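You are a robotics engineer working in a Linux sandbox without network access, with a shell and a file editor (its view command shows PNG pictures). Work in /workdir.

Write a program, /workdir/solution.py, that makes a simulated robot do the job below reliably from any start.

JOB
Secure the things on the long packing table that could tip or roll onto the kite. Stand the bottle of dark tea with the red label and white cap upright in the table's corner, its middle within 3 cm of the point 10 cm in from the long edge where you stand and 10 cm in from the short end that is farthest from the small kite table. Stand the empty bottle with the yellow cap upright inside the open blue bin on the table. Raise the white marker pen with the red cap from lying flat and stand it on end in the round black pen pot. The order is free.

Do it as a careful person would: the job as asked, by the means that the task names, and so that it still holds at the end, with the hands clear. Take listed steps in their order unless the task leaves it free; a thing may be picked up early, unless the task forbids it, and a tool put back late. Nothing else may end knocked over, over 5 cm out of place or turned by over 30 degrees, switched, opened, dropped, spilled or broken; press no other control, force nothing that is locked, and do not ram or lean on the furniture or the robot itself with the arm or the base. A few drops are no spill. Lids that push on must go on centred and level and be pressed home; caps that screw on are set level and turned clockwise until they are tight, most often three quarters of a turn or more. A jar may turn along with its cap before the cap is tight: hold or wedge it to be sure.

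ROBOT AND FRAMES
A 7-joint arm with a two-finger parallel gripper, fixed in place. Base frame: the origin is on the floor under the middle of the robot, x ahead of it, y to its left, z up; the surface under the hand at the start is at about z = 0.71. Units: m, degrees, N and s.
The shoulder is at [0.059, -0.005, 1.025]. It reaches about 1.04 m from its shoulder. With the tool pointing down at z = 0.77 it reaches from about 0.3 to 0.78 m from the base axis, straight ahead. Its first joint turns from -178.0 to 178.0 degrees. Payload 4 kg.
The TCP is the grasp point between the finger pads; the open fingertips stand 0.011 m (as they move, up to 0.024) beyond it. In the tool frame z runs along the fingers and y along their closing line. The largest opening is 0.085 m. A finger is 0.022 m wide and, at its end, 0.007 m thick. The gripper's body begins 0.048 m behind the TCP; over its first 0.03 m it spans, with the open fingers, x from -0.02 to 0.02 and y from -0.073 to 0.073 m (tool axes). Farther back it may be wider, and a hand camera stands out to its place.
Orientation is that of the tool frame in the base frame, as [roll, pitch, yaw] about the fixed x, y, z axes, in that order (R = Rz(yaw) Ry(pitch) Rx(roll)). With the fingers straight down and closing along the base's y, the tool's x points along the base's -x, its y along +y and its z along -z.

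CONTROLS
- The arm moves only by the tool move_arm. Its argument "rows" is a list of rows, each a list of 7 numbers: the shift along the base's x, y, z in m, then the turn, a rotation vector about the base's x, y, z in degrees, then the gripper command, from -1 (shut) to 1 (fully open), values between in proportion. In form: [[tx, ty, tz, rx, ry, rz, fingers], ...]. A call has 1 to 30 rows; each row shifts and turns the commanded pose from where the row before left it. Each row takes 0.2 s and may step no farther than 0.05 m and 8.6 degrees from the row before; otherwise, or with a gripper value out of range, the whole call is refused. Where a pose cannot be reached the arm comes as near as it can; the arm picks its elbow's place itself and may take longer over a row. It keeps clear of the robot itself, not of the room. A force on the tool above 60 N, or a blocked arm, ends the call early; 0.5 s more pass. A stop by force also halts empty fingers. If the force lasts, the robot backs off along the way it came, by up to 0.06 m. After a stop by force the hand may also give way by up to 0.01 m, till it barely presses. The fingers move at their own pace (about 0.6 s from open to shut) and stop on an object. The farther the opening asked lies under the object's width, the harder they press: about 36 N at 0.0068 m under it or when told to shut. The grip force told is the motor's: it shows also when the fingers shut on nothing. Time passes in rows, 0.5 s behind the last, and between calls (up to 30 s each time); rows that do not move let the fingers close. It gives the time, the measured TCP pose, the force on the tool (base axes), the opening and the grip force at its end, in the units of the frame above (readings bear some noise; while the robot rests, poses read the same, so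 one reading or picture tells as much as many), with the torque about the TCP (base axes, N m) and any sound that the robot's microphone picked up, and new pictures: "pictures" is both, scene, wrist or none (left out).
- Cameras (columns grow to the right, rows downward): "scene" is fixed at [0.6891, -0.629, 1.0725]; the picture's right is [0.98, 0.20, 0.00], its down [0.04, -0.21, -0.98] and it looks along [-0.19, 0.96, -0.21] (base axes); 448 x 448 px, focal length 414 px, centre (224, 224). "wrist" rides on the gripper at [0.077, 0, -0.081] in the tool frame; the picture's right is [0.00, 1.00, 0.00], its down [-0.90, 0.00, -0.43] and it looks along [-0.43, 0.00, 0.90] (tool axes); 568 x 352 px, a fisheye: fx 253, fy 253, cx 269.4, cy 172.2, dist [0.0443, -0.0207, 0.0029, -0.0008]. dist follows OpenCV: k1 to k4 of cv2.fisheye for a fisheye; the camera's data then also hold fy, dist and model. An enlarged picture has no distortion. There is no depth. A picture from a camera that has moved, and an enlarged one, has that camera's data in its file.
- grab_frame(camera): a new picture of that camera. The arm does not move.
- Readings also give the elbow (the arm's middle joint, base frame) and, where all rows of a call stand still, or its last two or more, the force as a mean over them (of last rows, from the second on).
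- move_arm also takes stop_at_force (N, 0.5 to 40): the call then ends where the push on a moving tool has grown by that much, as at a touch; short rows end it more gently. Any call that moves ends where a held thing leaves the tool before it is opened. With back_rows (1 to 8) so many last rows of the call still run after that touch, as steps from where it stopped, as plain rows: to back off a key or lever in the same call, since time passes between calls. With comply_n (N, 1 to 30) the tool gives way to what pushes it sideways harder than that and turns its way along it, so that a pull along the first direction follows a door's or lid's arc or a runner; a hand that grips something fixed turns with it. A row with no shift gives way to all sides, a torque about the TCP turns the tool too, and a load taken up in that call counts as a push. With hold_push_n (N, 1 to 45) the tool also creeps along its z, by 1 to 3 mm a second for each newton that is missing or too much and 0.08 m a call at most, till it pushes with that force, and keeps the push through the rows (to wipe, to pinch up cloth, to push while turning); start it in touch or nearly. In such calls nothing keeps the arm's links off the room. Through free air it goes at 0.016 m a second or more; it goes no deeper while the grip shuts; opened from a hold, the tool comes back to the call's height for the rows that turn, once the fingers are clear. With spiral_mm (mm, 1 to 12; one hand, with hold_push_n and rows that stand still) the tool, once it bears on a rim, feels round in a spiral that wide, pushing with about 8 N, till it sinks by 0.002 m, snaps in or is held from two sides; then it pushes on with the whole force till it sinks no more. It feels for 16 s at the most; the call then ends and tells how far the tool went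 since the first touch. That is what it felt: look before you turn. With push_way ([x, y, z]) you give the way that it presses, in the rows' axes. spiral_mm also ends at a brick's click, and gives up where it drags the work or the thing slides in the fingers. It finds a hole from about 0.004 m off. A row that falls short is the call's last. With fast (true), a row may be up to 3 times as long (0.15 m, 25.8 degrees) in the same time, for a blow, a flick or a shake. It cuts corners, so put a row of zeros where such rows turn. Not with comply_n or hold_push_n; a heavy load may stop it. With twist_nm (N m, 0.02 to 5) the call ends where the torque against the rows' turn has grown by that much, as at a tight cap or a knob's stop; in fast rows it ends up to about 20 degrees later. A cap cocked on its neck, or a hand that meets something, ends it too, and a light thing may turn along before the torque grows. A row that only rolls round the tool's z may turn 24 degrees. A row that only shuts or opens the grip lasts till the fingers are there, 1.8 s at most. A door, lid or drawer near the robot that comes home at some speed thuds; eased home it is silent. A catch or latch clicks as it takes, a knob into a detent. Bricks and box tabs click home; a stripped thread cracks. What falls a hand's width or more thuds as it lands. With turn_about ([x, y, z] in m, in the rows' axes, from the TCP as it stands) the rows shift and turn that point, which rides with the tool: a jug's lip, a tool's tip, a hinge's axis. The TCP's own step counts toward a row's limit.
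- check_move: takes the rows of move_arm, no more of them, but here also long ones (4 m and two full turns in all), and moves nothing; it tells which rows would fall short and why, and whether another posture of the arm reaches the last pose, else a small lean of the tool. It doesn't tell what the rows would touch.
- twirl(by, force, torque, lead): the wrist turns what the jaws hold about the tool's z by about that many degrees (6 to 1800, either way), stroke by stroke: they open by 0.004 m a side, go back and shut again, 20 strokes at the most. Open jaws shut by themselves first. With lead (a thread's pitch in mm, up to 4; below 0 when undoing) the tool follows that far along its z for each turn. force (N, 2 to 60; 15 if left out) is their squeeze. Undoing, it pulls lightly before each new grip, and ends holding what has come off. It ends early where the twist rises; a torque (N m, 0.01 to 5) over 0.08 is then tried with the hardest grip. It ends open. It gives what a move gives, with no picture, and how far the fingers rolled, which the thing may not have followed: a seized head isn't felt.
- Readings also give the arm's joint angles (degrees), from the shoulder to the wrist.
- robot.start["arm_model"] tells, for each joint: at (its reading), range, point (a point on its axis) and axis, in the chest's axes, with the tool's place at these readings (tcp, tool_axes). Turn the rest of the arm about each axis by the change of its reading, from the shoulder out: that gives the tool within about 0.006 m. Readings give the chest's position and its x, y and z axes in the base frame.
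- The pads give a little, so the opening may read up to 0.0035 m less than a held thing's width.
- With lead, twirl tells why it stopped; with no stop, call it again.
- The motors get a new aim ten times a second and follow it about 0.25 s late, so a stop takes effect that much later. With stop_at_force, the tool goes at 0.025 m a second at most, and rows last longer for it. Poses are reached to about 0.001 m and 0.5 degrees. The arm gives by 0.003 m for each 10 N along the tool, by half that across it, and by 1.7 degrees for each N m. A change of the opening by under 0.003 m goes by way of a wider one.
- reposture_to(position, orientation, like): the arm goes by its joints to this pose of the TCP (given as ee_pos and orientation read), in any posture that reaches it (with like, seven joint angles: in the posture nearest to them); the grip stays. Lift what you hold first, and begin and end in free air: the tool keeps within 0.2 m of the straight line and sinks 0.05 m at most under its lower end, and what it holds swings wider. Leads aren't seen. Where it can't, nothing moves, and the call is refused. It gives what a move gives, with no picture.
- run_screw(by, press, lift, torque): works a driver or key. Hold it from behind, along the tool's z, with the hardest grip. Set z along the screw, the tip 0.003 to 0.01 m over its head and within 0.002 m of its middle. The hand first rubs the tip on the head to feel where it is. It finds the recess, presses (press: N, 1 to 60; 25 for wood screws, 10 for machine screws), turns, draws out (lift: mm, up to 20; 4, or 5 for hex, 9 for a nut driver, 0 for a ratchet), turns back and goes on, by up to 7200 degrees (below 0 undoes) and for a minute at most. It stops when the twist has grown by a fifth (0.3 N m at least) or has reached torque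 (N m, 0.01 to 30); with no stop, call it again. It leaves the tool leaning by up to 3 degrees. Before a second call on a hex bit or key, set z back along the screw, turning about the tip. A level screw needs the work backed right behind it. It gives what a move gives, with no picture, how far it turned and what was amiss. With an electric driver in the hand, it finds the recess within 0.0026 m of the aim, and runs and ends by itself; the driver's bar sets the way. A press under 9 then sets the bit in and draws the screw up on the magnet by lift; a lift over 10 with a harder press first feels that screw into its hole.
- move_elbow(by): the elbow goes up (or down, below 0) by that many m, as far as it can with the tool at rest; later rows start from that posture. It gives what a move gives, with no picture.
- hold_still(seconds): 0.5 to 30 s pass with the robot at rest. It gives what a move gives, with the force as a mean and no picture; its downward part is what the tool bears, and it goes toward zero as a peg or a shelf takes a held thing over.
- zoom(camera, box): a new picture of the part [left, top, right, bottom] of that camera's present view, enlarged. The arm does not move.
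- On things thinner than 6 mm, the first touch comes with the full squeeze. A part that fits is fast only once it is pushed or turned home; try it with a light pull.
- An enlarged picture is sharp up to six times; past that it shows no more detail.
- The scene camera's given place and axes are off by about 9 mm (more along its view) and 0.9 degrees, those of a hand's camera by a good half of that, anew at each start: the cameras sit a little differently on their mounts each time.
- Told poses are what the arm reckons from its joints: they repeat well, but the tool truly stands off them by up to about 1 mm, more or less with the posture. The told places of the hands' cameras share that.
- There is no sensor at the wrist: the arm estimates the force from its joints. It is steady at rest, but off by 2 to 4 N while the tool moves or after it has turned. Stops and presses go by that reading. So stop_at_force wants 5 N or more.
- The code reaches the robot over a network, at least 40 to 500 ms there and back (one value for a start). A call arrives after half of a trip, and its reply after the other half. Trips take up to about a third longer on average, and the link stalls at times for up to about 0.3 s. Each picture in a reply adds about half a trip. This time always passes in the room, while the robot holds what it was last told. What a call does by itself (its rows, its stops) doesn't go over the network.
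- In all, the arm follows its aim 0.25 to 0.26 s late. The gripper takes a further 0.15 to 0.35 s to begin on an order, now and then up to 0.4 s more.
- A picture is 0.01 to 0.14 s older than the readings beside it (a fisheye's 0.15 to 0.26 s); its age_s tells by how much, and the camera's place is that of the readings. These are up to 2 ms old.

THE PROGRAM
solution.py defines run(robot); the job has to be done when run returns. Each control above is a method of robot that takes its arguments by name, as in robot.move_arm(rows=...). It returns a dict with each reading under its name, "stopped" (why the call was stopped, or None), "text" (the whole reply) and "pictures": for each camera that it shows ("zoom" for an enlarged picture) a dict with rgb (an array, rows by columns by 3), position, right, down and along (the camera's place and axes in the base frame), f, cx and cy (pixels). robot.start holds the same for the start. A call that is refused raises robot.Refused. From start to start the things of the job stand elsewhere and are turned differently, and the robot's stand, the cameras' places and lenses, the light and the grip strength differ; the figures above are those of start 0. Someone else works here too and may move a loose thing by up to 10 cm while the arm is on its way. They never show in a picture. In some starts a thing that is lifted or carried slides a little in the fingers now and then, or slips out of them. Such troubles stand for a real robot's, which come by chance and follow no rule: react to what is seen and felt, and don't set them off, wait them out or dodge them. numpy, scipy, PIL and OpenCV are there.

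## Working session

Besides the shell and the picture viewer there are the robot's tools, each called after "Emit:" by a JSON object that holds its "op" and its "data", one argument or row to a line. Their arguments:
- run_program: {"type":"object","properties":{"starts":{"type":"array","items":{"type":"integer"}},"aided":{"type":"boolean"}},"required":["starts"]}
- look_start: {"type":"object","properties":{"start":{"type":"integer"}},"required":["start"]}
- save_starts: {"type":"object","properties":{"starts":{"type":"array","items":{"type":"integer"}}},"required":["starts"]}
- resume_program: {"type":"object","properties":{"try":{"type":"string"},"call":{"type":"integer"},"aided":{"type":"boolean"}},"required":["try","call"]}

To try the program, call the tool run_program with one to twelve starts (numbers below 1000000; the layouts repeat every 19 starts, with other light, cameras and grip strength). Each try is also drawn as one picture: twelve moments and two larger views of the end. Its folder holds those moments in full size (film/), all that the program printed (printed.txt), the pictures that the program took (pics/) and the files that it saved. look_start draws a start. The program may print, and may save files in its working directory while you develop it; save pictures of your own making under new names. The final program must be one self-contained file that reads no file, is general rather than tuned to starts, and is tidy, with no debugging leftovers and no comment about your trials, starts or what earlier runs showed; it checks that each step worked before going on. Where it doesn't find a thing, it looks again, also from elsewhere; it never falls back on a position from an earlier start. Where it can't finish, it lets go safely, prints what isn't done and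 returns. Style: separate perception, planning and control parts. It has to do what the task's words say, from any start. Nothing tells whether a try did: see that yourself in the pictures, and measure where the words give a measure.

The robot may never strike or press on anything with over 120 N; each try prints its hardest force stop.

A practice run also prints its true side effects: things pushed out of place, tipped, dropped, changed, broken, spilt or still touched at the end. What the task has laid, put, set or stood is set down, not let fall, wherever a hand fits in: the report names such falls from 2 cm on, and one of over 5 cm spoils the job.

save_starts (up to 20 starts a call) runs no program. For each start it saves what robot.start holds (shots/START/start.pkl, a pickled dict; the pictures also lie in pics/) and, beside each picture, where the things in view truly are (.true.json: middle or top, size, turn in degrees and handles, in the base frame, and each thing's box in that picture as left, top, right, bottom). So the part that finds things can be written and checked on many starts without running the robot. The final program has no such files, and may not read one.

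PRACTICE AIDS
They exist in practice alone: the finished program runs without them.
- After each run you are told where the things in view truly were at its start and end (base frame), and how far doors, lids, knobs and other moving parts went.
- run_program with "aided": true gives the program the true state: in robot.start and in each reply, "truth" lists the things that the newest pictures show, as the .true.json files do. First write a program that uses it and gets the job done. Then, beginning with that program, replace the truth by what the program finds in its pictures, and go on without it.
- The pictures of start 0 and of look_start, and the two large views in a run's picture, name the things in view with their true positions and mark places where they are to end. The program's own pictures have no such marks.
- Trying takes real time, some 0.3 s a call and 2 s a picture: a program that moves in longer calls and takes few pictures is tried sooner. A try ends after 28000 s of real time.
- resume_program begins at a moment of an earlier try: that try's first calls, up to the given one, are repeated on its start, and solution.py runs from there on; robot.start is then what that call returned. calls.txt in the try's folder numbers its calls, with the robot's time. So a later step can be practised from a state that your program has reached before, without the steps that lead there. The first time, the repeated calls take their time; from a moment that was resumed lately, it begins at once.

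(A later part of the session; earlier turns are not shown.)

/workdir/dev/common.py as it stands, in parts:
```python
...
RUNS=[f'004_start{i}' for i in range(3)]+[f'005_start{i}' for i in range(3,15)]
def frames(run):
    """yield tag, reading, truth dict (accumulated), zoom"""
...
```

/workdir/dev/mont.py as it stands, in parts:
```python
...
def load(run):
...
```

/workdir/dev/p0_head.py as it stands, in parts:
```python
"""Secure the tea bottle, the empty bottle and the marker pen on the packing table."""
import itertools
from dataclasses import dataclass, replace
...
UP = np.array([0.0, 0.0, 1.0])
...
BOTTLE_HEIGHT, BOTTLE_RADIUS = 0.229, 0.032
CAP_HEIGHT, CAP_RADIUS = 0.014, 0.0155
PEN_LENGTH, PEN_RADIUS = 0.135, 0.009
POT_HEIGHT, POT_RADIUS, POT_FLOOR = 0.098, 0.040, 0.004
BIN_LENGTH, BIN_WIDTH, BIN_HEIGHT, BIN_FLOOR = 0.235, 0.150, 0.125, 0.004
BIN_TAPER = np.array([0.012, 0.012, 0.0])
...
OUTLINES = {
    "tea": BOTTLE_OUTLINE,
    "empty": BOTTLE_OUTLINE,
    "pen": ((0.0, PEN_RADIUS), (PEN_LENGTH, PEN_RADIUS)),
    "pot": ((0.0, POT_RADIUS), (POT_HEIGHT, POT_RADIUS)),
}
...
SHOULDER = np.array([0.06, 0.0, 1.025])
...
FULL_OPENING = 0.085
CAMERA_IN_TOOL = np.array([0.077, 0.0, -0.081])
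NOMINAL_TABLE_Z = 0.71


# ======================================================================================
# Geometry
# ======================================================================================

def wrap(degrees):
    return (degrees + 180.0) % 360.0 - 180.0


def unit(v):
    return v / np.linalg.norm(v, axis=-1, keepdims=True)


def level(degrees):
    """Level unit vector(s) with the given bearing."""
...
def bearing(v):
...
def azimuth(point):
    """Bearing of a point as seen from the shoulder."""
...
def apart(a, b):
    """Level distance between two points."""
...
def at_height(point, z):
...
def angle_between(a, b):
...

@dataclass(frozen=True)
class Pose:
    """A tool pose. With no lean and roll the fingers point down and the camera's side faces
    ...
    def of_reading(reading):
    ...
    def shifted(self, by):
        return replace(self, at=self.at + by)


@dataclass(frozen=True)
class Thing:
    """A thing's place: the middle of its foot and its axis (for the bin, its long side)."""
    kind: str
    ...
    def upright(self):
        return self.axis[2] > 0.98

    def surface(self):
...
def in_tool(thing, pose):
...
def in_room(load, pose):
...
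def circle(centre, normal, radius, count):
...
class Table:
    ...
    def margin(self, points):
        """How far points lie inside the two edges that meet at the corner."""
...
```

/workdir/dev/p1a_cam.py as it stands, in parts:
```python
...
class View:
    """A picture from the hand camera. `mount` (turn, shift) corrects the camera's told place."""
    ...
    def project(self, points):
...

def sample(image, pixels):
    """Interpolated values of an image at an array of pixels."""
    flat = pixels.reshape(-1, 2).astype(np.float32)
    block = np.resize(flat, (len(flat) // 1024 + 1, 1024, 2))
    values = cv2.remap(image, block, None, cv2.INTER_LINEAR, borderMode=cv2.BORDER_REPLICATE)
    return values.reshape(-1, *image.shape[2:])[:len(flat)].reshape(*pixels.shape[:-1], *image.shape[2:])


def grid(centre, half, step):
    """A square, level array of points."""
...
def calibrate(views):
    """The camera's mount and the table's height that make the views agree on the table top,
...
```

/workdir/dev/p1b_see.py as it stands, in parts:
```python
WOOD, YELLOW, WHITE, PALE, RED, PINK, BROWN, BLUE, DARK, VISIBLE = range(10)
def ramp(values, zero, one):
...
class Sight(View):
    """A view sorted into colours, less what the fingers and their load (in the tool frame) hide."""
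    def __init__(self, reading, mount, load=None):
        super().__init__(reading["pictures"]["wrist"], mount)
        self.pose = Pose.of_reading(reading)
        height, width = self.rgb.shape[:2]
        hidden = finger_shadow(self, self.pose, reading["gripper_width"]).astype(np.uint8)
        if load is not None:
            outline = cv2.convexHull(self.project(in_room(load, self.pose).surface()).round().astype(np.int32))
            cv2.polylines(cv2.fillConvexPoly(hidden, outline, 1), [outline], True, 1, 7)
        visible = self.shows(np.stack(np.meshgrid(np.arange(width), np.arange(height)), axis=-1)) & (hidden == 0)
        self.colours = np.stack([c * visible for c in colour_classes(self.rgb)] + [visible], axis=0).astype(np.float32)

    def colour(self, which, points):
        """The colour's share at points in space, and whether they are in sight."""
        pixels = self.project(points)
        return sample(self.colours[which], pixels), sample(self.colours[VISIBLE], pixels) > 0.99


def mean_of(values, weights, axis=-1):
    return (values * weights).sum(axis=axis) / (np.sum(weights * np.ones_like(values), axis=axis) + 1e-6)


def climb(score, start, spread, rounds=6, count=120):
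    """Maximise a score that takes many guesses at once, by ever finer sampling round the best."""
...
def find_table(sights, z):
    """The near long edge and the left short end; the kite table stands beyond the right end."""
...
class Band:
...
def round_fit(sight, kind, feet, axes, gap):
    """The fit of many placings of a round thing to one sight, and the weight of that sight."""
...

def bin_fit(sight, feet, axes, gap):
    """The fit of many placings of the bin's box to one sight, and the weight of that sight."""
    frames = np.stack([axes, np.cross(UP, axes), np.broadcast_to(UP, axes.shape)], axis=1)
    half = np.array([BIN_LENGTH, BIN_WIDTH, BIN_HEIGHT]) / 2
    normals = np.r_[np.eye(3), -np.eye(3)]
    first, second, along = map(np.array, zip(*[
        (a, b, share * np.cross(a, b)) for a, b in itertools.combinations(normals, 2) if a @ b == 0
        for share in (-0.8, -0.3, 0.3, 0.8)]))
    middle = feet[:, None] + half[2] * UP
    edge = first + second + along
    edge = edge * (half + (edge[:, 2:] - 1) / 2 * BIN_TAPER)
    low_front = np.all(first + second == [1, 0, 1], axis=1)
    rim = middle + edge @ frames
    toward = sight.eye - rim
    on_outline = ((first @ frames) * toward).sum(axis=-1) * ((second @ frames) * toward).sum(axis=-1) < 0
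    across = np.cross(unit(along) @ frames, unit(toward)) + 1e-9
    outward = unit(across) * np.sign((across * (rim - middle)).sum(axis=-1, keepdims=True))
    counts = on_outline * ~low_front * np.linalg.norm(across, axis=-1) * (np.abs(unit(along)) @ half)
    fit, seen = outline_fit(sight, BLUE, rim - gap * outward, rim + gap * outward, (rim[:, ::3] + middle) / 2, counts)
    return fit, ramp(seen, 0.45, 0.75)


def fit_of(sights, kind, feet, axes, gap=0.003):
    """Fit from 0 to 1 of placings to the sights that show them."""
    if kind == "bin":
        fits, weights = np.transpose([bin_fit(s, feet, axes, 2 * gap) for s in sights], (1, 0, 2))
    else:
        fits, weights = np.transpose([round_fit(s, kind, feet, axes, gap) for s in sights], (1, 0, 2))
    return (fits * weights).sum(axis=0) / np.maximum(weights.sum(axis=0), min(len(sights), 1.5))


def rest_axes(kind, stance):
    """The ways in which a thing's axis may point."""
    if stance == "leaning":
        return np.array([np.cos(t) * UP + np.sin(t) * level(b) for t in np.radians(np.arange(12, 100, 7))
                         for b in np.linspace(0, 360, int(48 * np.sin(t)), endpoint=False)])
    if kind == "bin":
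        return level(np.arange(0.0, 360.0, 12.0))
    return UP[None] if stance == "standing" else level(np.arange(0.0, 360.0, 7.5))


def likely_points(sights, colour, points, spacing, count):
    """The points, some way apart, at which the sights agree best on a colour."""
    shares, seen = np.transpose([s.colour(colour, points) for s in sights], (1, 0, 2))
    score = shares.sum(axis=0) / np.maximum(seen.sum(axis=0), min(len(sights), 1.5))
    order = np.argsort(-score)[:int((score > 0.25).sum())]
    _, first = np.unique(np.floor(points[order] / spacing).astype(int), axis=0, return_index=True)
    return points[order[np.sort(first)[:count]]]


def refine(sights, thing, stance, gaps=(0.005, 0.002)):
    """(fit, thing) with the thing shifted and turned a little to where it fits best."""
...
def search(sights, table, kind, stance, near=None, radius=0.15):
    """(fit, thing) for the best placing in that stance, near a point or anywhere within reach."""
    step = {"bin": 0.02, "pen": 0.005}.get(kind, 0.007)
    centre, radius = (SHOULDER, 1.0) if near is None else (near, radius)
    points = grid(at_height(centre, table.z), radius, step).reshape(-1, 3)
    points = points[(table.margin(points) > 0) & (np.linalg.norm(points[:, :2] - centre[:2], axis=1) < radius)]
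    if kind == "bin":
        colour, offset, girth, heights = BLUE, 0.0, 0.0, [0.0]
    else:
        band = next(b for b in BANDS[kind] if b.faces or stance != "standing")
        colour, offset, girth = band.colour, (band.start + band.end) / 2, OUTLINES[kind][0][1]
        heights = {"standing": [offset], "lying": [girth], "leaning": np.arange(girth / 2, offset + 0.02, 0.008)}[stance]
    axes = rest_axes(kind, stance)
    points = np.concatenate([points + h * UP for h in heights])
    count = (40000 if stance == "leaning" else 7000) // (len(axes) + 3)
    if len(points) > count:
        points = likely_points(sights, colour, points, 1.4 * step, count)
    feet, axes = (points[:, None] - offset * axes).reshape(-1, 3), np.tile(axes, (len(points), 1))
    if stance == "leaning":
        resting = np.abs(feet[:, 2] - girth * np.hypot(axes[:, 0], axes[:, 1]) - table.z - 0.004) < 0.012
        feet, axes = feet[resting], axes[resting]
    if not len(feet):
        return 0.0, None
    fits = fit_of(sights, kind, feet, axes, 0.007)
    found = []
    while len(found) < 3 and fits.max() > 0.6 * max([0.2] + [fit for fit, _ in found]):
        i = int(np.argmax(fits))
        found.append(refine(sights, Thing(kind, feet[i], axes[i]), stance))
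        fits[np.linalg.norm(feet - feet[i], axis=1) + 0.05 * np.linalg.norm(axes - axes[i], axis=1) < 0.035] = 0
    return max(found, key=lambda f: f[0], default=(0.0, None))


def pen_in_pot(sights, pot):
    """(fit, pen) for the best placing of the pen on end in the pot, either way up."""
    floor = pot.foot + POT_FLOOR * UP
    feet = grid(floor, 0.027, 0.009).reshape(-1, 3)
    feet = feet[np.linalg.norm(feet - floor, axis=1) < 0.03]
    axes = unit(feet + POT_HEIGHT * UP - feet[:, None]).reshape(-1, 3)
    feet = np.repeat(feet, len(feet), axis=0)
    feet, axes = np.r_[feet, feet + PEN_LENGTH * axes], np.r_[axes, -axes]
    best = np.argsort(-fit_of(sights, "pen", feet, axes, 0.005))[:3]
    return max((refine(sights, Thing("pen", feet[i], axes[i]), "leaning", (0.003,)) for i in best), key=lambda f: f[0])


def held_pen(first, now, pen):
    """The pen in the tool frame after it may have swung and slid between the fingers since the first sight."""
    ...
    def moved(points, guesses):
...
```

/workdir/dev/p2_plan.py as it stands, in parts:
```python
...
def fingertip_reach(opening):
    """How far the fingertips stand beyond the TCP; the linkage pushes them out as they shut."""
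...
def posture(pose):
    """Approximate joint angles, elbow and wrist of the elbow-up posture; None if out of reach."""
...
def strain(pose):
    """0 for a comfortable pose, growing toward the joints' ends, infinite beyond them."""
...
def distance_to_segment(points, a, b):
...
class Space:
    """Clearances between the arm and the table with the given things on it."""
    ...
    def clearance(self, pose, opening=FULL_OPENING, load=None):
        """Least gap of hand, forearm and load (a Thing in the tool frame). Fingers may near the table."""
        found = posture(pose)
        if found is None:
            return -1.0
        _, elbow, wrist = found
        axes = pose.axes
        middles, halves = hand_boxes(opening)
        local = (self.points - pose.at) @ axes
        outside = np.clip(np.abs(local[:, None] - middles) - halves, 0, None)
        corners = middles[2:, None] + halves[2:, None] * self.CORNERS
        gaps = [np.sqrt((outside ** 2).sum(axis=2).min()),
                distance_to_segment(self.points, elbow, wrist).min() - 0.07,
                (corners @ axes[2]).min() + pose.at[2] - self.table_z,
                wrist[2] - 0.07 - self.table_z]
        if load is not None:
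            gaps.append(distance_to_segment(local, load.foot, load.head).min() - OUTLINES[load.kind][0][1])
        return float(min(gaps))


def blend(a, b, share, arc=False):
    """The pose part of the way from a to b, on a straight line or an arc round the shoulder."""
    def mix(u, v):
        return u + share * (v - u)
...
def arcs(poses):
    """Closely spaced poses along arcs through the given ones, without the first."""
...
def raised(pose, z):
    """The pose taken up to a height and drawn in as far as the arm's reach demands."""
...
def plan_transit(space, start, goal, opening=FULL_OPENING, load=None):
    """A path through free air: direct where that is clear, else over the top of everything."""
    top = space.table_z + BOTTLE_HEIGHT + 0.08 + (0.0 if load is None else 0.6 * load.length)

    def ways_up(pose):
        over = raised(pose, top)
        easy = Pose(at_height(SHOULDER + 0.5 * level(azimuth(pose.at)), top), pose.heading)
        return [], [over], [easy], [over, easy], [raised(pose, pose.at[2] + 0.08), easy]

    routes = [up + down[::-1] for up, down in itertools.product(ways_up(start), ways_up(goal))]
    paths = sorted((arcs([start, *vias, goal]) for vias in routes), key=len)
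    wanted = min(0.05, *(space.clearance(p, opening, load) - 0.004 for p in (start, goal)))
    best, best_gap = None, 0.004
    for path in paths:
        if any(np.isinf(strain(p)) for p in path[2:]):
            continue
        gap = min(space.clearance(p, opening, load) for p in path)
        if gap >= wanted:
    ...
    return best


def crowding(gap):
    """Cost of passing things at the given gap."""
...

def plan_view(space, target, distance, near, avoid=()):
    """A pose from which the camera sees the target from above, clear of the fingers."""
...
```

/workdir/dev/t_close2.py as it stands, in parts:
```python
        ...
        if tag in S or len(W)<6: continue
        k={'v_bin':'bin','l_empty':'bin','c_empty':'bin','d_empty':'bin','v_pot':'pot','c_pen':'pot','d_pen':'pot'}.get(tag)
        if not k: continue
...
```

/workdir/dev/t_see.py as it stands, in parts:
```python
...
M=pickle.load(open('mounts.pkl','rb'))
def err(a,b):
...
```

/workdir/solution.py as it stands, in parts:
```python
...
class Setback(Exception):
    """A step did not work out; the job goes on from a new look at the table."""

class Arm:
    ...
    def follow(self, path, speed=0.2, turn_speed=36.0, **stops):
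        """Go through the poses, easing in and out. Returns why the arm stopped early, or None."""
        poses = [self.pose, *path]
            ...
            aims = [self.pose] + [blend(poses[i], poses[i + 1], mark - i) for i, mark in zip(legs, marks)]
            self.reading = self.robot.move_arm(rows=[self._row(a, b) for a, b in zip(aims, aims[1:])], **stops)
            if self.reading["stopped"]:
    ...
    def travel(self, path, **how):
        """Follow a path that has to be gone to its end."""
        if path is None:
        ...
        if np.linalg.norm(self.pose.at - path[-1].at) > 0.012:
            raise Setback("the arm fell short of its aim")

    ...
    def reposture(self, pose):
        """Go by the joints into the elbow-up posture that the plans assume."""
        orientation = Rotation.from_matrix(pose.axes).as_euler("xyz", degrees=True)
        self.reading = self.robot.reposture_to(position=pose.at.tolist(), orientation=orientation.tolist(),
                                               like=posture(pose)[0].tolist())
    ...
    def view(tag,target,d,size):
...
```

```bash
cd /workdir/dev && python3 - <<'E'
s=open('p1b_see.py').read()
a=s.index('def bin_fit'); b=s.index('def fit_of')
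s=s[:a]+'''def bin_fit(sight, feet, axes, gap):
    """The overlap of many placings of the bin with the blue round them, and the weight of that sight."""
    half = np.array([BIN_LENGTH, BIN_WIDTH, BIN_HEIGHT]) / 2
    middles = feet + half[2] * UP
    rays, blue, visible = sight.spread(BLUE, max(3.0, 2 * gap * sight.focal[0] / np.linalg.norm(middles[0] - sight.eye)))
    toward = middles - sight.eye
    around = toward @ rays.T > np.sqrt(np.clip((toward ** 2).sum(axis=1, keepdims=True) - 0.2 ** 2, 0, None))
    wanted = around.any(axis=0)
    rays, blue, visible, around = rays[wanted], blue[wanted], visible[wanted], around[:, wanted]
    enter, leave = 0.0, np.inf
    for way, size, taper in zip((axes, np.cross(UP, axes), UP[None]), half, BIN_TAPER):
        for normal in (way - taper / BIN_HEIGHT * UP, -way - taper / BIN_HEIGHT * UP):
            slope = (normal @ rays.T).astype(np.float32) + 1e-12
            reach = (size - taper / 2 + (normal * toward).sum(axis=1, keepdims=True)).astype(np.float32) / slope
            enter, leave = np.maximum(enter, np.where(slope < 0, reach, 0)), np.minimum(leave, np.where(slope > 0, reach, np.inf))
    inside = enter < leave
    shared, covered = inside @ blue, inside @ visible
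    overlap = shared / (covered + around @ blue - shared + 1)
    return overlap ** 2, ramp(covered / (inside.sum(axis=1) + 1), 0.15, 0.4)


'''+s[b:]
s=s.replace('''    if kind == "bin":
        fits, weights = np.transpose([bin_fit(s, feet, axes, 2 * gap) for s in sights], (1, 0, 2))
    else:
        fits, weights = np.transpose([round_fit(s, kind, feet, axes, gap) for s in sights], (1, 0, 2))
''','''    each = [bin_fit(s, feet, axes, gap) if kind == "bin" else round_fit(s, kind, feet, axes, gap) for s in sights]
    fits, weights = np.transpose(each, (1, 0, 2))
''')
s=s.replace('''sample(self.colours[VISIBLE], pixels) > 0.99
''','''sample(self.colours[VISIBLE], pixels) > 0.99

    def spread(self, which, step):
        """Rays `step` pixels apart, also beyond the frame, the colour's share along each and whether it is in sight."""
        pixels = grid(np.r_[self.centre, 0], 1.4 * self.focal[0], step).reshape(-1, 3)[:, :2]
        pixels = pixels[np.linalg.norm(pixels - self.centre, axis=1) < 1.4 * self.focal[0]]
        return self.rays(pixels), sample(self.colours[which], pixels), sample(self.colours[VISIBLE], pixels)
''')
s=s.replace('''    count = (40000 if stance == "leaning" else 7000) // (len(axes) + 3)
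    if len(points) > count:
        points = likely_points(sights, colour, points, 1.4 * step, count)
''','''    count = (40000 if stance == "leaning" else 5000) // (len(axes) + 3)
    if len(points) > count:
        points = likely_points(sights, colour, points, 1.4 * step, count)
''')
s=s.replace('return level(np.arange(0.0, 360.0, 12.0))','return level(np.arange(0.0, 180.0, 15.0))')
s=s.replace('{"bin": 0.02, "pen": 0.005}','{"bin": 0.025, "pen": 0.005}')
open('p1b_see.py','w').write(s)
E
sed -i "s/,'v_pot':'pot','c_pen':'pot','d_pen':'pot'//" t_close2.py; python3 t_close2.py; cat > t_bin.py <<'E'
from t_see import *
o=''
for run in RUNS:
    fr=[f for f in frames(run) if f[0] in('s0','s1','s2','s3')]; W=fr[-1][2]
    S=[Sight(f[1],M[run][0]) for f in fr]; t=time.time()
    f,th=search(S,W['table'],'bin','standing'); o+=f' | {run[9:]} {f:.2f} {err(th,W["bin"])} {time.time()-t:.1f}s'
print(o)
E
python3 t_bin.py
```

```text
0|v_b .85 1.8/1|l_e .63 25.9/3|c_e .78 19.1/0|d_e .80 21.4/0 3
1|v_b .84 1.1/0|l_e .81 16.2/2|c_e .82 2.1/0|d_e .90 2.4/1 2
2|v_b .85 2.1/0|l_e .79 48.2/89 R.76 3.7/1|c_e .89 2.4/0|d_e .90 2.4/0 2
3|v_b .80 1.2/1|l_e .65 5.9/0|c_e .88 2.3/0|d_e .91 2.5/0 3
4|v_b .80 .2/0|l_e .64 59.4/86 R.54 28.6/3|c_e .75 3.3/1|d_e .73 .9/1 3
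5|v_b .80 1.5/0|l_e .84 7.3/5|c_e .92 3.9/0|d_e .91 3.5/0 3
6|v_b .83 .6/0|l_e .91 5.5/1|c_e .89 .9/0|d_e .96 .8/0 3
7|v_b .84 1.4/1|l_e .83 3.8/1|c_e .76 7.9/0 R.76 3.9/0|d_e .80 22.3/0 4
8|v_b .84 1.4/0|l_e .93 5.7/1|c_e .92 8.9/0|d_e .91 13.4/0 2
9|v_b .83 3.1/0|l_e .72 4.8/0|c_e .84 1.8/1|d_e .87 1.5/0 3
10|v_b .85 .1/0|l_e .83 4.9/4|c_e .86 11.1/0|d_e .86 17.4/0 3
11|v_b .85 1.0/0|l_e .73 27.0/2 R.72 6.0/2|c_e .79 3.4/0|d_e .80 3.4/0 3
12|v_b .82 1.7/0|l_e .73 2.4/3|c_e .92 2.9/0|d_e .94 1.6/0 3
13|v_b .81 2.2/0|l_e .77 55.9/81 R.69 17.1/0|c_e .81 20.5/0|d_e .82 22.2/0 3
14|v_b .81 1.5/0|l_e .69 74.1/89 R.63 57.9/1|c_e .90 19.6/0|d_e .88 20.4/0 3
 | 0 0.73 0.6/2 2.0s | 1 0.80 5.6/0 1.9s | 2 0.76 2.5/1 3.0s | 3 0.76 5.9/1 2.9s | 4 0.62 0.6/1 2.2s | 5 0.69 0.5/2 2.1s | 6 0.84 2.5/1 1.4s | 7 0.77 4.4/0 2.1s | 8 0.75 1.5/1 2.6s | 9 0.77 2.2/0 2.7s | 10 0.85 0.7/0 2.9s | 11 0.76 4.6/0 2.6s | 12 0.77 0.7/0 2.1s | 13 0.65 0.8/0 3.6s | 14 0.75 3.2/1 2.2s
```

```bash
cd /workdir/runs && for s in 10 11; do grep -nE "pen|SETBACK|call|stand" 005_start$s/out.txt | cut -c1-260 | sed -n 1,22p; echo; done
```

```text
22:   [call 57 t 89.9 stopped in row 10: the force on the tool changed by as much as was asked; the commanded pose now lies on the row's line, as far along as the tool got {'stopped in row 10': "the force on the tool changed by as much as was asked; the comman
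27:v_pen t 102.4 w 0.0704 F [-0.8, 0.6, -0.6] [] []
28:r_pen t 107.5 w 0.0424 F [0.4, -1.8, 1.5] [] []
31:g_pen t 113.1 w 0.0168 F [0.8, 1.7, 1.0] [] []
32:l_pen t 116.0 w 0.0168 F [1.3, 0.6, -2.0] [] [('pen', [0.001, 0.0, 0.046])]
33:stand 0.026462328268739815 Pose(at=array([0.4268, 0.4206, 0.8375]), heading=-39.25327634672378, lean=np.float64(-49.999637082136246), roll=np.float64(0.0714419162398724)) [ 26.  61.   0.  68. -45.  81. -46.]
34:   [call 78 t 118.9 stopped in row 10: the held thing left the tool; the commanded pose is now the measured one {'stopped in row 10': 'the held thing left the tool; the commanded pose is now the measured one'} [0.4822, 0.4545, 0.9556] 0.0 ]
35:SETBACK pen the move ended early (stopped in row 10: the held thing left the tool; the commanded pose is now the measured one)
36:x_pen t 119.8 w 0.0 F [-1.1, 1.7, -0.4] [('marker', [0.551, 0.455, 0.72], 36)] [('pen', [-0.04, 0.002, -0.045])]
37:x2_pen t 125.2 w 0.0852 F [-2.6, 2.0, -0.9] [('marker', [0.551, 0.455, 0.72], 36)] []
39:v_pen t 131.8 w 0.0852 F [-0.6, 0.8, -0.8] [('marker', [0.551, 0.455, 0.72], 36)] []
40:r_pen t 140.0 w 0.0424 F [3.5, 0.3, -1.1] [('marker', [0.551, 0.455, 0.72], 36)] []
43:g_pen t 145.6 w 0.018 F [-1.5, 0.7, -0.6] [('marker', [0.551, 0.455, 0.72], 36)] []
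44:l_pen t 148.5 w 0.018 F [-0.2, -0.7, -3.2] [('marker', [0.548, 0.452, 0.764], 36)] [('pen', [-0.003, -0.003, 0.044])]
45:stand 0.4803988332153707 Pose(at=array([0.3937, 0.4252, 0.8373]), heading=200.7467236532762, lean=np.float64(-49.92497423253104), roll=np.float64(0.04908962485546153)) [ 72.  41.   0. 124. 117.  42.  18.]
46:c_pen t 155.7 w 0.018 F [1.9, 2.5, 3.6] [('marker', [0.414, 0.432, 0.898], 90)] [('pen', [-0.057, -0.003, 0.134])]
47:   [call 102 t 161.7 stopped in row 12: the force on the tool changed by as much as was asked; the commanded pose now lies on the row's line, as far along as the tool got {'stopped in row 12': "the force on the tool changed by as much as was asked; the comm
49:d_pen t 162.6 w 0.018 F [0.6, 1.2, -2.7] [('marker', [0.413, 0.432, 0.782], 90)] [('pen', [-0.053, 0.0, -0.116])]
50:o_pen t 167.5 w 0.0416 F [1.6, 0.8, -2.9] [('marker', [0.413, 0.433, 0.781], 90)] [('pen', [-0.04, -0.045, -0.001])]

12:   [call 32 t 59.4 stopped in row 11: the force on the tool changed by as much as was asked; the commanded pose now lies on the row's line, as far along as the tool got {'stopped in row 11': "the force on the tool changed by as much as was asked; the comman
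22:   [call 53 t 91.9 stopped in row 17: the held thing left the tool; the commanded pose is now the measured one {'stopped in row 17': 'the held thing left the tool; the commanded pose is now the measured one'} [0.3309, 0.4713, 0.9643] 0.0 ]
23:SETBACK tea the move ended early (stopped in row 17: the held thing left the tool; the commanded pose is now the measured one)
33:   [call 77 t 125.0 stopped in row 11: the force on the tool changed by as much as was asked; the commanded pose now lies on the row's line, as far along as the tool got {'stopped in row 11': "the force on the tool changed by as much as was asked; the comma
38:v_pen t 138.2 w 0.0699 F [1.6, 0.7, 0.0] [] []
39:r_pen t 142.8 w 0.042 F [0.0, 1.4, 0.9] [] []
42:g_pen t 148.8 w 0.02 F [0.6, 1.0, -1.3] [] []
43:l_pen t 151.7 w 0.02 F [0.7, 1.0, -2.3] [] [('pen', [0.0, 0.0, 0.046])]
44:stand 0.4937369065284622 Pose(at=array([0.3348, 0.3166, 0.8378]), heading=-38.59564727361585, lean=np.float64(-49.60038764885128), roll=np.float64(0.19443545508108115)) [ 20.  49.   0.  98. -44.  71. -29.]
45:   [call 99 t 159.3 stopped in row 13: the held thing left the tool; the commanded pose is now the measured one {'stopped in row 13': 'the held thing left the tool; the commanded pose is now the measured one'} [0.3349, 0.317, 1.0613] 0.0 ]
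46:SETBACK pen the move ended early (stopped in row 13: the held thing left the tool; the commanded pose is now the measured one)
47:x_pen t 160.2 w 0.0 F [-0.9, -0.7, -0.8] [('marker', [0.389, 0.241, 0.718], 54)] [('pen', [-0.147, -0.164, -0.047])]
48:x2_pen t 165.1 w 0.0848 F [0.4, 0.9, -0.8] [('marker', [0.389, 0.241, 0.718], 54)] []
50:v_pen t 172.7 w 0.0848 F [0.6, -0.7, -1.4] [('marker', [0.389, 0.241, 0.718], 54)] []
51:r_pen t 179.8 w 0.0424 F [1.0, 0.1, -0.8] [('marker', [0.389, 0.241, 0.718], 54)] []
54:g_pen t 185.7 w 0.0179 F [-0.2, -0.8, -0.3] [('marker', [0.389, 0.242, 0.718], 54)] []
55:l_pen t 188.6 w 0.0179 F [-1.3, -0.7, -1.2] [('marker', [0.392, 0.241, 0.762], 54)] [('pen', [0.003, -0.001, 0.044])]
56:stand 0.4935487147652972 Pose(at=array([0.334 , 0.3096, 0.8335]), heading=-53.59564727361585, lean=np.float64(-69.90463035615944), roll=np.float64(-0.11330922364434586)) [ 10.  59.   0. 104. -59.  78. -16.]
57:c_pen t 196.5 w 0.0179 F [-3.4, 1.0, 1.1] [('marker', [0.322, 0.327, 0.9], 90)] [('pen', [-0.153, 0.011, 0.138])]
58:   [call 123 t 202.7 stopped in row 12: the force on the tool changed by as much as was asked; the commanded pose now lies on the row's line, as far along as the tool got {'stopped in row 12': "the force on the tool changed by as much as was asked; the comm
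60:d_pen t 203.7 w 0.0179 F [1.5, -0.2, 0.5] [('marker', [0.323, 0.326, 0.782], 90)] [('pen', [0.118, -0.037, -0.118])]
61:o_pen t 208.7 w 0.0424 F [0.4, -1.3, -1.5] [('marker', [0.323, 0.326, 0.781], 90)] [('pen', [0.016, 0.057, -0.001])]
```

```bash
cd /workdir/dev && cat t_plan.py; ls ../shots | tr '\n' ' '; ls ../shots/0 ../runs/005_start10; cat ../runs/005_start5/printed.txt | head -20
```

```text
import sys,json,time; sys.path.insert(0,'/workdir')
from solution import *
np.set_printoptions(precision=3,suppress=True,linewidth=200)
def P(az,r,z,tw,lean): return Pose(at_height(SHOULDER+r*level(float(az)),z),az+tw,lean)
for p in [P(35,.47,1.25,0,25),P(8,.56,1.2,55,25),P(36,.6,1.1,100,5),P(70,.52,1.2,-55,18)]: print(posture(p) and posture(p)[0],strain(p))
for i in range(19):
    W={}
    for c in ('wrist','scene'):
        th=json.load(open(f'/workdir/shots/{i}/pics/000_{c}.true.json'))['things']
        bs=[t for t in th if t['name']=='empty bottle']
        if len(bs)==2:
            for k,t in zip(('tea','empty'),bs): W[k]=Thing(k,at_height(t['centre'],.71),UP)
        for t in th:
            if t['name']=='marker pen': a=level(t['yaw']); W['pen']=Thing('pen',np.array(t['centre'])-a*PEN_LENGTH/2,a)
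            if t['name']=='pen pot': W['pot']=Thing('pot',at_height(t['centre'],.71),UP)
    def space(*skip): return Space(.71,[t for k,t in W.items() if k not in skip+('tea','empty')])
    t=time.time()
    g,held=plan_pen_grasp(space('pen'),space('pen','pot'),W['pen'],W['pot'].foot+POT_FLOOR*UP)
    load=in_tool(held,g.pose)
    c,down=plan_stand(space('pen','pot'),load,W['pot'].foot+POT_FLOOR*UP,POT_HEIGHT+.03,g.opening,g.pose.twist)
    path=plan_transit(space('pen'),g.ready,down.shifted((POT_HEIGHT+.02)*UP),.02,load)
    print(i,g.pose.at,round(g.pose.twist),g.pose.lean,g.pose.roll,posture(g.pose)[0].round(),round(c,2),round(down.twist),round(down.lean),posture(down)[0].round(),path and len(path),in_room(load,down).axis,round(time.time()-t,2))
0 1 10 11 12 13 14 15 16 17 18 19 2 3 4 5 6 7 8 9 ../runs/005_start10:
calls.txt
film
film.png
log.pkl
out.txt
pics
printed.txt
solution.py

../shots/0:
pics
start.pkl
```

```bash
cd /workdir/dev && python3 - <<'E'
import json,glob,collections,numpy as np
D=collections.defaultdict(list)
for i in range(19):
    for c in ('wrist','scene'):
        for t in json.load(open(f'/workdir/shots/{i}/pics/000_{c}.true.json'))['things']:
            D[t['name']].append((t.get('centre',t.get('top')),t.get('size')))
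for k,v in D.items():
    p=np.array([x[0] for x in v]); print(k,len(v),p.min(0),p.max(0),v[0][1])
E
python3 mont.py 005_start3,005_start12 wrist s0,s1,s2,s3,e0,e1 3 520
```

```text
empty bottle 76 [0.169 0.096 0.823] [0.642 0.554 0.823] [0.064, 0.062, 0.226]
packing table front 30 [0.643 0.029 0.71 ] [0.714 0.17  0.71 ] [1.46, 0.25]
marker pen 38 [0.476 0.323 0.719] [0.688 0.586 0.719] [0.135, 0.02, 0.018]
pen pot 38 [0.238 0.311 0.759] [0.448 0.589 0.759] [0.08, 0.08, 0.098]
lid 66 [0.221 0.096 0.932] [0.642 0.467 0.932] [0.031, 0.031, 0.014]
bin marked CLIPS 12 [0.64  0.024 0.772] [0.739 0.142 0.772] [0.15, 0.235, 0.125]
parts bin 18 [ 0.64  -0.028  0.714] [0.811 0.149 0.714] [0.136, 0.221]
```

View /workdir/dev/v.png

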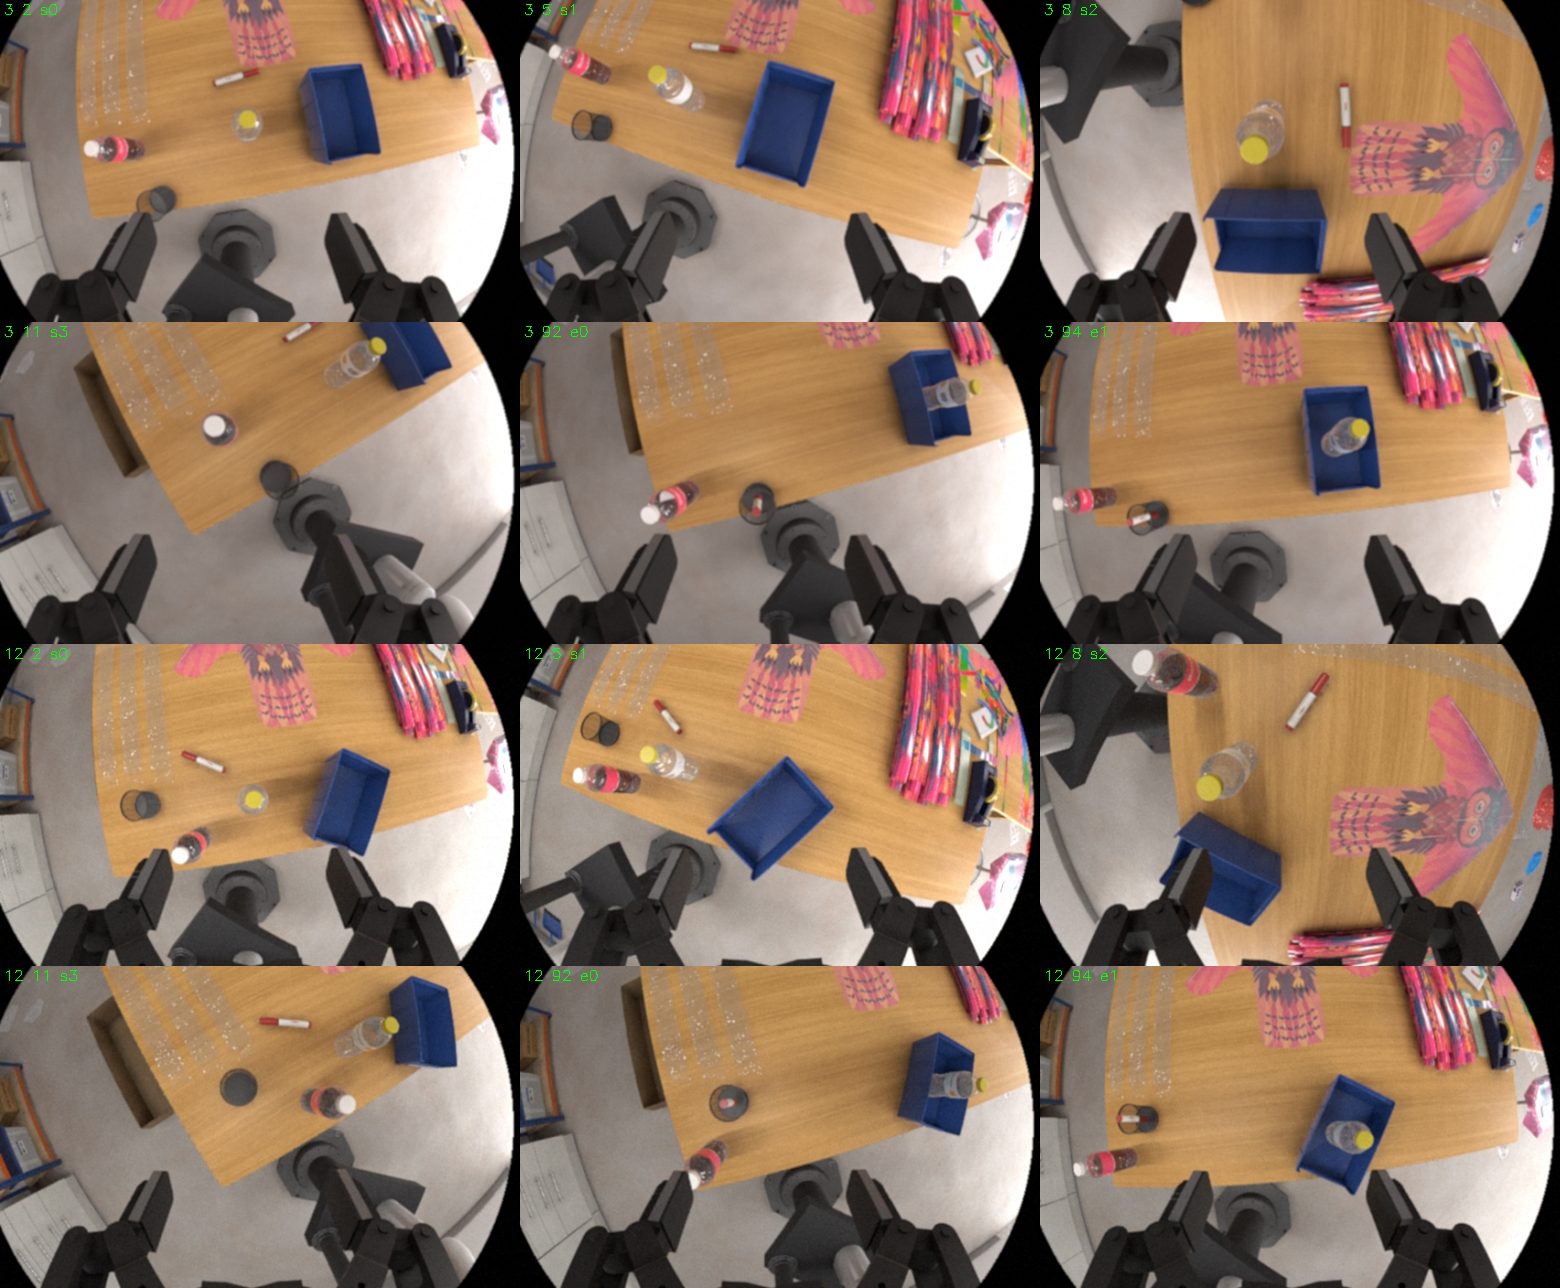

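```bash
cd /workdir/dev && mkdir -p old && cp p*.py old/ && python3 - <<'E'
s=open('p1b_see.py').read()
a=s.index('def fit_of'); b=s.index('def likely_points')
s=s[:a]+'''def sight_fit(sight, kind, feet, axes, gap):
    return bin_fit(sight, feet, axes, gap) if kind == "bin" else round_fit(sight, kind, feet, axes, gap)


def in_view(sight, thing):
    """Whether the sight would show enough of the thing to judge it."""
    return sight_fit(sight, thing.kind, thing.foot[None], thing.axis[None], 0.003)[1][0] > 0.9


def fit_of(sights, kind, feet, axes, gap=0.003):
    """Fit from 0 to 1 of placings to the sights that show them."""
    fits, weights = np.transpose([sight_fit(s, kind, feet, axes, gap) for s in sights], (1, 0, 2))
    return (fits * weights).sum(axis=0) / np.maximum(weights.sum(axis=0), min(len(sights), 1.5))


def best_of(*findings):
    return max(findings, key=lambda found: found[0], default=(0.0, None))


def rest_axes(kind, stance):
    """The ways in which a thing's axis may point."""
    if stance == "leaning":
        tilts = np.radians(np.arange(12, 170 if kind == "pen" else 100, 7))
        return np.array([np.cos(t) * UP + np.sin(t) * level(b) for t in tilts
                         for b in np.linspace(0, 360, int(48 * np.sin(t)), endpoint=False)])
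    if kind == "bin":
        return level(np.arange(0.0, 180.0, 15.0))
    return UP[None] if stance == "standing" else level(np.arange(0.0, 360.0, 7.5))


'''+s[b:]
s=s.replace('''        resting = np.abs(feet[:, 2] - girth * np.hypot(axes[:, 0], axes[:, 1]) - table.z - 0.004) < 0.012
''','''        lowest = feet[:, 2] + np.minimum(axes[:, 2], 0) * OUTLINES[kind][-1][0] - girth * np.hypot(axes[:, 0], axes[:, 1])
        resting = (np.abs(lowest - table.z - 0.004) < 0.012) | (np.abs(axes[:, 2]) < 0.05)
''')
s=s.replace("    return max(found, key=lambda f: f[0], default=(0.0, None))","    return best_of(*found)")
s=s.replace('''    return max((refine(sights, Thing("pen", feet[i], axes[i]), "leaning", (0.003,)) for i in best), key=lambda f: f[0])''',
'''    return best_of(*(refine(sights, Thing("pen", feet[i], axes[i]), "leaning", (0.003,)) for i in best))''')
open('p1b_see.py','w').write(s)

s=open('p2_plan.py').read()
s=s.replace('''        _, elbow, wrist = found
        axes = pose.axes
''','''        _, elbow, wrist = found
        swivels = Rotation.from_rotvec(np.outer([-45, 0, 45], unit(wrist - SHOULDER)), degrees=True)
        axes = pose.axes
''').replace('''                distance_to_segment(self.points, elbow, wrist).min() - 0.07,
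''','''                min(distance_to_segment(self.points, wrist + e, wrist).min() for e in swivels.apply(elbow - wrist)) - 0.07,
''')
s=s.replace('''        return float(min(gaps))
''','''        return float(min(gaps))

    def room_at(self, spot):
        """The gap round a bottle that stands on the spot."""
        return float(np.linalg.norm(self.points[:, :2] - spot[:2], axis=1).min()) - BOTTLE_RADIUS
''')
s=s.replace('''        return [], [over], [easy], [over, easy], [raised(pose, pose.at[2] + 0.08), easy]
''','''        lifted = raised(pose, pose.at[2] + 0.08)
        return [], [lifted], [raised(pose, max(start.at[2], goal.at[2]))], [over], [easy], [over, easy], [lifted, easy]
''').replace("wanted = min(0.05, *(","wanted = min(0.05 if load is None else 0.03, *(")
a=s.index('@dataclass(frozen=True)\nclass Grasp')
s=s[:a]+'''def cheapest(options):
    """The (cost, plan) of least cost; the plan is None if none is feasible."""
    return min((option for option in options if np.isfinite(option[0])), key=lambda option: option[0], default=(np.inf, None))


@dataclass(frozen=True)
class Grasp:
    """Where to shut the fingers on a thing, where to wait just short of that, and the opening on the way in."""
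    thing: Thing
    pose: Pose
    ready: Pose
    opening: float

    def adjusted(self, thing):
        """The same grasp for a slightly different place of the thing."""
        turn = 0.0 if thing.upright else wrap(bearing(thing.axis) - bearing(self.thing.axis))

        def along(pose):
            offset = Rotation.from_euler("z", turn, degrees=True).apply(pose.at - self.thing.head)
            return replace(pose, at=thing.head + offset, heading=pose.heading + turn)
        return Grasp(thing, along(self.pose), along(self.ready), self.opening)


def cap_pose(bottle, heading, lean):
    """The tool pose in which the pads cover the bottle's cap."""
    pose = Pose(bottle.head - CAP_HEIGHT / 2 * bottle.axis, heading, lean)
    return pose.advanced(-0.008)


def plan_cap_grasp(space, bottle, spot, lift):
    """(cost, grasp): hold an upright bottle by its cap, in a way that also serves at the spot where it goes."""
    opening, best = 0.07, (np.inf, None)
    for twist, lean in itertools.product(range(-90, 91, 15), range(0, 56, 5)):
        pose = cap_pose(bottle, azimuth(bottle.foot) + twist, lean)
        down = cap_pose(replace(bottle, foot=spot), azimuth(spot) + twist, lean)
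        ready = pose.advanced(-BACK_OFF)
        cost = abs(twist) / 90 + lean / 40
        cost += max(strain(p) for p in (pose, ready, pose.shifted(lift * UP), down, down.shifted(lift * UP)))
        if cost < best[0]:
            cost += crowding(min(space.clearance(p, opening) for p in (pose, ready, down)))
            best = cheapest([best, (cost, Grasp(bottle, pose, ready, opening))])
    return best


def standing_pose(load, spot, heading):
    """The tool pose with the given heading in which the load stands upright on the spot."""
    x, y, z = load.axis
    pose = Pose(spot, heading, np.degrees(np.arctan2(x, -z)), -np.degrees(np.arcsin(y)))
    return pose.shifted(-pose.axes @ load.foot)


def plan_carry(space, table, start, goal):
    """(risk, places) for a bottle's foot from start to goal: low above the table, round things or else over them."""
    tops = cKDTree(space.points[:, :2])
    reach = BOTTLE_RADIUS + 0.025
    direct = goal - start
    side = np.cross(UP, level(bearing(direct)))
    options = []
    for share, offset in itertools.product((0.15, 0.5, 0.85), np.arange(-0.24, 0.25, 0.03)):
        via = start + share * direct + offset * side
        legs = [np.linspace(a, b, int(apart(a, b) / 0.01) + 2) for a, b in ((start, via), (via, goal))]
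        line = np.concatenate([legs[0], legs[1][1:]])
        steps = np.r_[0, np.linalg.norm(np.diff(line[:, :2], axis=0), axis=1)]
        gone = np.cumsum(steps)
        heights = np.array([space.points[i, 2].max(initial=table.z) for i in tops.query_ball_point(line[:, :2], reach)])
        heights = np.r_[max(heights[0] + CARRY_GAP, start[2]), heights[1:] + CARRY_GAP]
        heights = np.minimum(np.maximum.accumulate(heights), np.maximum.accumulate(heights[::-1])[::-1])
        line[:, 2] = (heights - 3 * np.clip(np.abs(gone[:, None] - gone) - 0.01, 0, None)).max(axis=1)
        radius = np.linalg.norm(line[:, :2] - SHOULDER[:2], axis=1)
        risk = 1 + 25 * (line[:, 2] - table.z) + 200 * np.clip(0.09 - table.margin(line), 0, None)
        risk += 40 * np.clip(reach + 0.03 - tops.query(line[:, :2])[0], 0, None)
        risk += 1000 * np.clip(radius - max(radius[0], radius[-1], 0.6), 0, None)
        options.append((float(risk @ steps), line))
    return cheapest(options)


def plan_bottle_spot(space, table, things, kind):
    """Where the bottle is to stand; None while something is in the way."""
    if kind == "empty":
        middle = things["bin"].foot + BIN_FLOOR * UP
        spots = [middle + shift * things["bin"].axis for shift in (0.0, -0.025, 0.025, -0.05, 0.05)]
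    else:
        middle = table.corner_spot
        spots = [middle, *circle(middle, UP, 0.007, 12), *circle(middle, UP, 0.014, 12)]
    return cheapest((apart(spot, middle) - 2 * min(space.room_at(spot), 0.018), spot)
                    for spot in spots if space.room_at(spot) > 0.005)[1]


def plan_stand(space, load, spot, twist):
    """(cost, pose) of the best way to lower the held pen upright on the spot and to draw back."""
    best = (np.inf, None)
    for turn in range(-165, 166, 15):
        pose = standing_pose(load, spot, azimuth(spot) + turn)
        poses = (pose, pose.shifted(PEN_HOVER / 2 * UP), pose.shifted(PEN_HOVER * UP), pose.advanced(-BACK_OFF))
        cost = max(strain(p) for p in poses) + abs(pose.twist - twist) / 150
        if cost < best[0]:
            cost += crowding(min(space.clearance(p, PEN_OPENING) for p in poses) - 0.005)
            best = cheapest([best, (cost, pose)])
    return best


def plan_pen_grasp(space, space_at_pot, pen, spot):
    """(cost, grasp): hold the pen near one end with the hand aslant, so that it can be turned upright."""
    best = (np.inf, None)
    for way, slant, held in itertools.product((1, -1), (40, 30, 50, 20, 10, 0), (pen, pen.reversed)):
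        stand_cost = None
        for roll in (0, -5, 5, -10, 10, -15, 15, -20, 20):
            grip = held.head - 0.021 * held.axis
            pose = Pose(grip, bearing(-way * held.axis), way * (slant - held.elevation), roll)
            axes = pose.axes
            tip = np.array([-0.011 * np.clip(pose.lean / 40, -1, 1), 0.0, fingertip_reach(2 * PEN_RADIUS)])
            corner_drop = abs(axes[2, 0]) * (0.011 - abs(tip[0])) + abs(axes[2, 1]) * (PEN_RADIUS + 0.007)
            sink = min(grip[2] - space.table_z, 0.015) - 0.0015 - corner_drop
            plunge = replace(pose, lean=0.0).axes[:, 2]
            pose = pose.shifted(plunge * sink / -plunge[2] - axes @ tip)
            ready = pose.shifted(-0.045 * plunge)
            cost = max(strain(pose), strain(ready)) + (roll / 10) ** 2 + abs(slant - 40) / 40
            cost += 0.5 * (way < 0) + 0.1 * (held is not pen) + abs(roll * held.elevation) / 20
            if cost >= best[0]:
                continue
            opening = PEN_OPENING if abs(roll) < 8 else 0.032
            cost += crowding(min(space.clearance(p, opening) for p in (pose, ready))) / 2
            if stand_cost is None:
                stand_cost = plan_stand(space_at_pot, in_tool(held, pose), spot, pose.twist)[0]
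            best = cheapest([best, (cost + stand_cost, Grasp(pen, pose, ready, opening))])
    return best


def plan_peek(space, table, start, hover, load):
    """A pose beside the pot, on the way to hovering over it, from which the held pen doesn't hide it."""
    options = []
    for side, lean, rise in itertools.product((-0.07, 0.07), (-20, -10, 0), (0.0, 0.06, 0.12)):
        pose = replace(hover, lean=lean, roll=0.0).shifted(side * level(hover.heading + 90.0) + rise * UP)
        cost = strain(pose) + crowding(space.clearance(pose, 2 * PEN_RADIUS, load) - 0.01) + abs(lean - hover.lean) / 100
        cost += 3 * apart(pose.at, start.at) + 8 * rise + 30 * max(0.0, 0.12 - table.margin(in_room(load, pose).middle))
        options.append((cost, pose))
    return cheapest(options)[1]


def righting_path(grasp, spot, turn):
    """Poses that raise a fallen bottle about the edge of its foot and bring it to stand on the spot."""
    bottle, path = grasp.thing, []
    load = in_tool(bottle, grasp.pose)
    final_lean = standing_pose(load, spot, 0.0).lean
    ground = bottle.foot - BOTTLE_RADIUS * np.cos(np.radians(bottle.elevation)) * UP
    for share in np.linspace(0, 1, 16)[1:]:
        rise = min(1.0, 1.3 * share)
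        elevation = np.radians(bottle.elevation + rise * (90 - bottle.elevation))
        foot = ground + share ** 2 * (spot - ground) + (BOTTLE_RADIUS * np.cos(elevation) + 0.005 * rise) * UP
        pose = Pose(foot, grasp.pose.heading + turn * share ** 2, grasp.pose.lean + rise * (final_lean - grasp.pose.lean))
        path.append(pose.shifted(-pose.axes @ load.foot))
    return path


def plan_righting(space, table, bottle):
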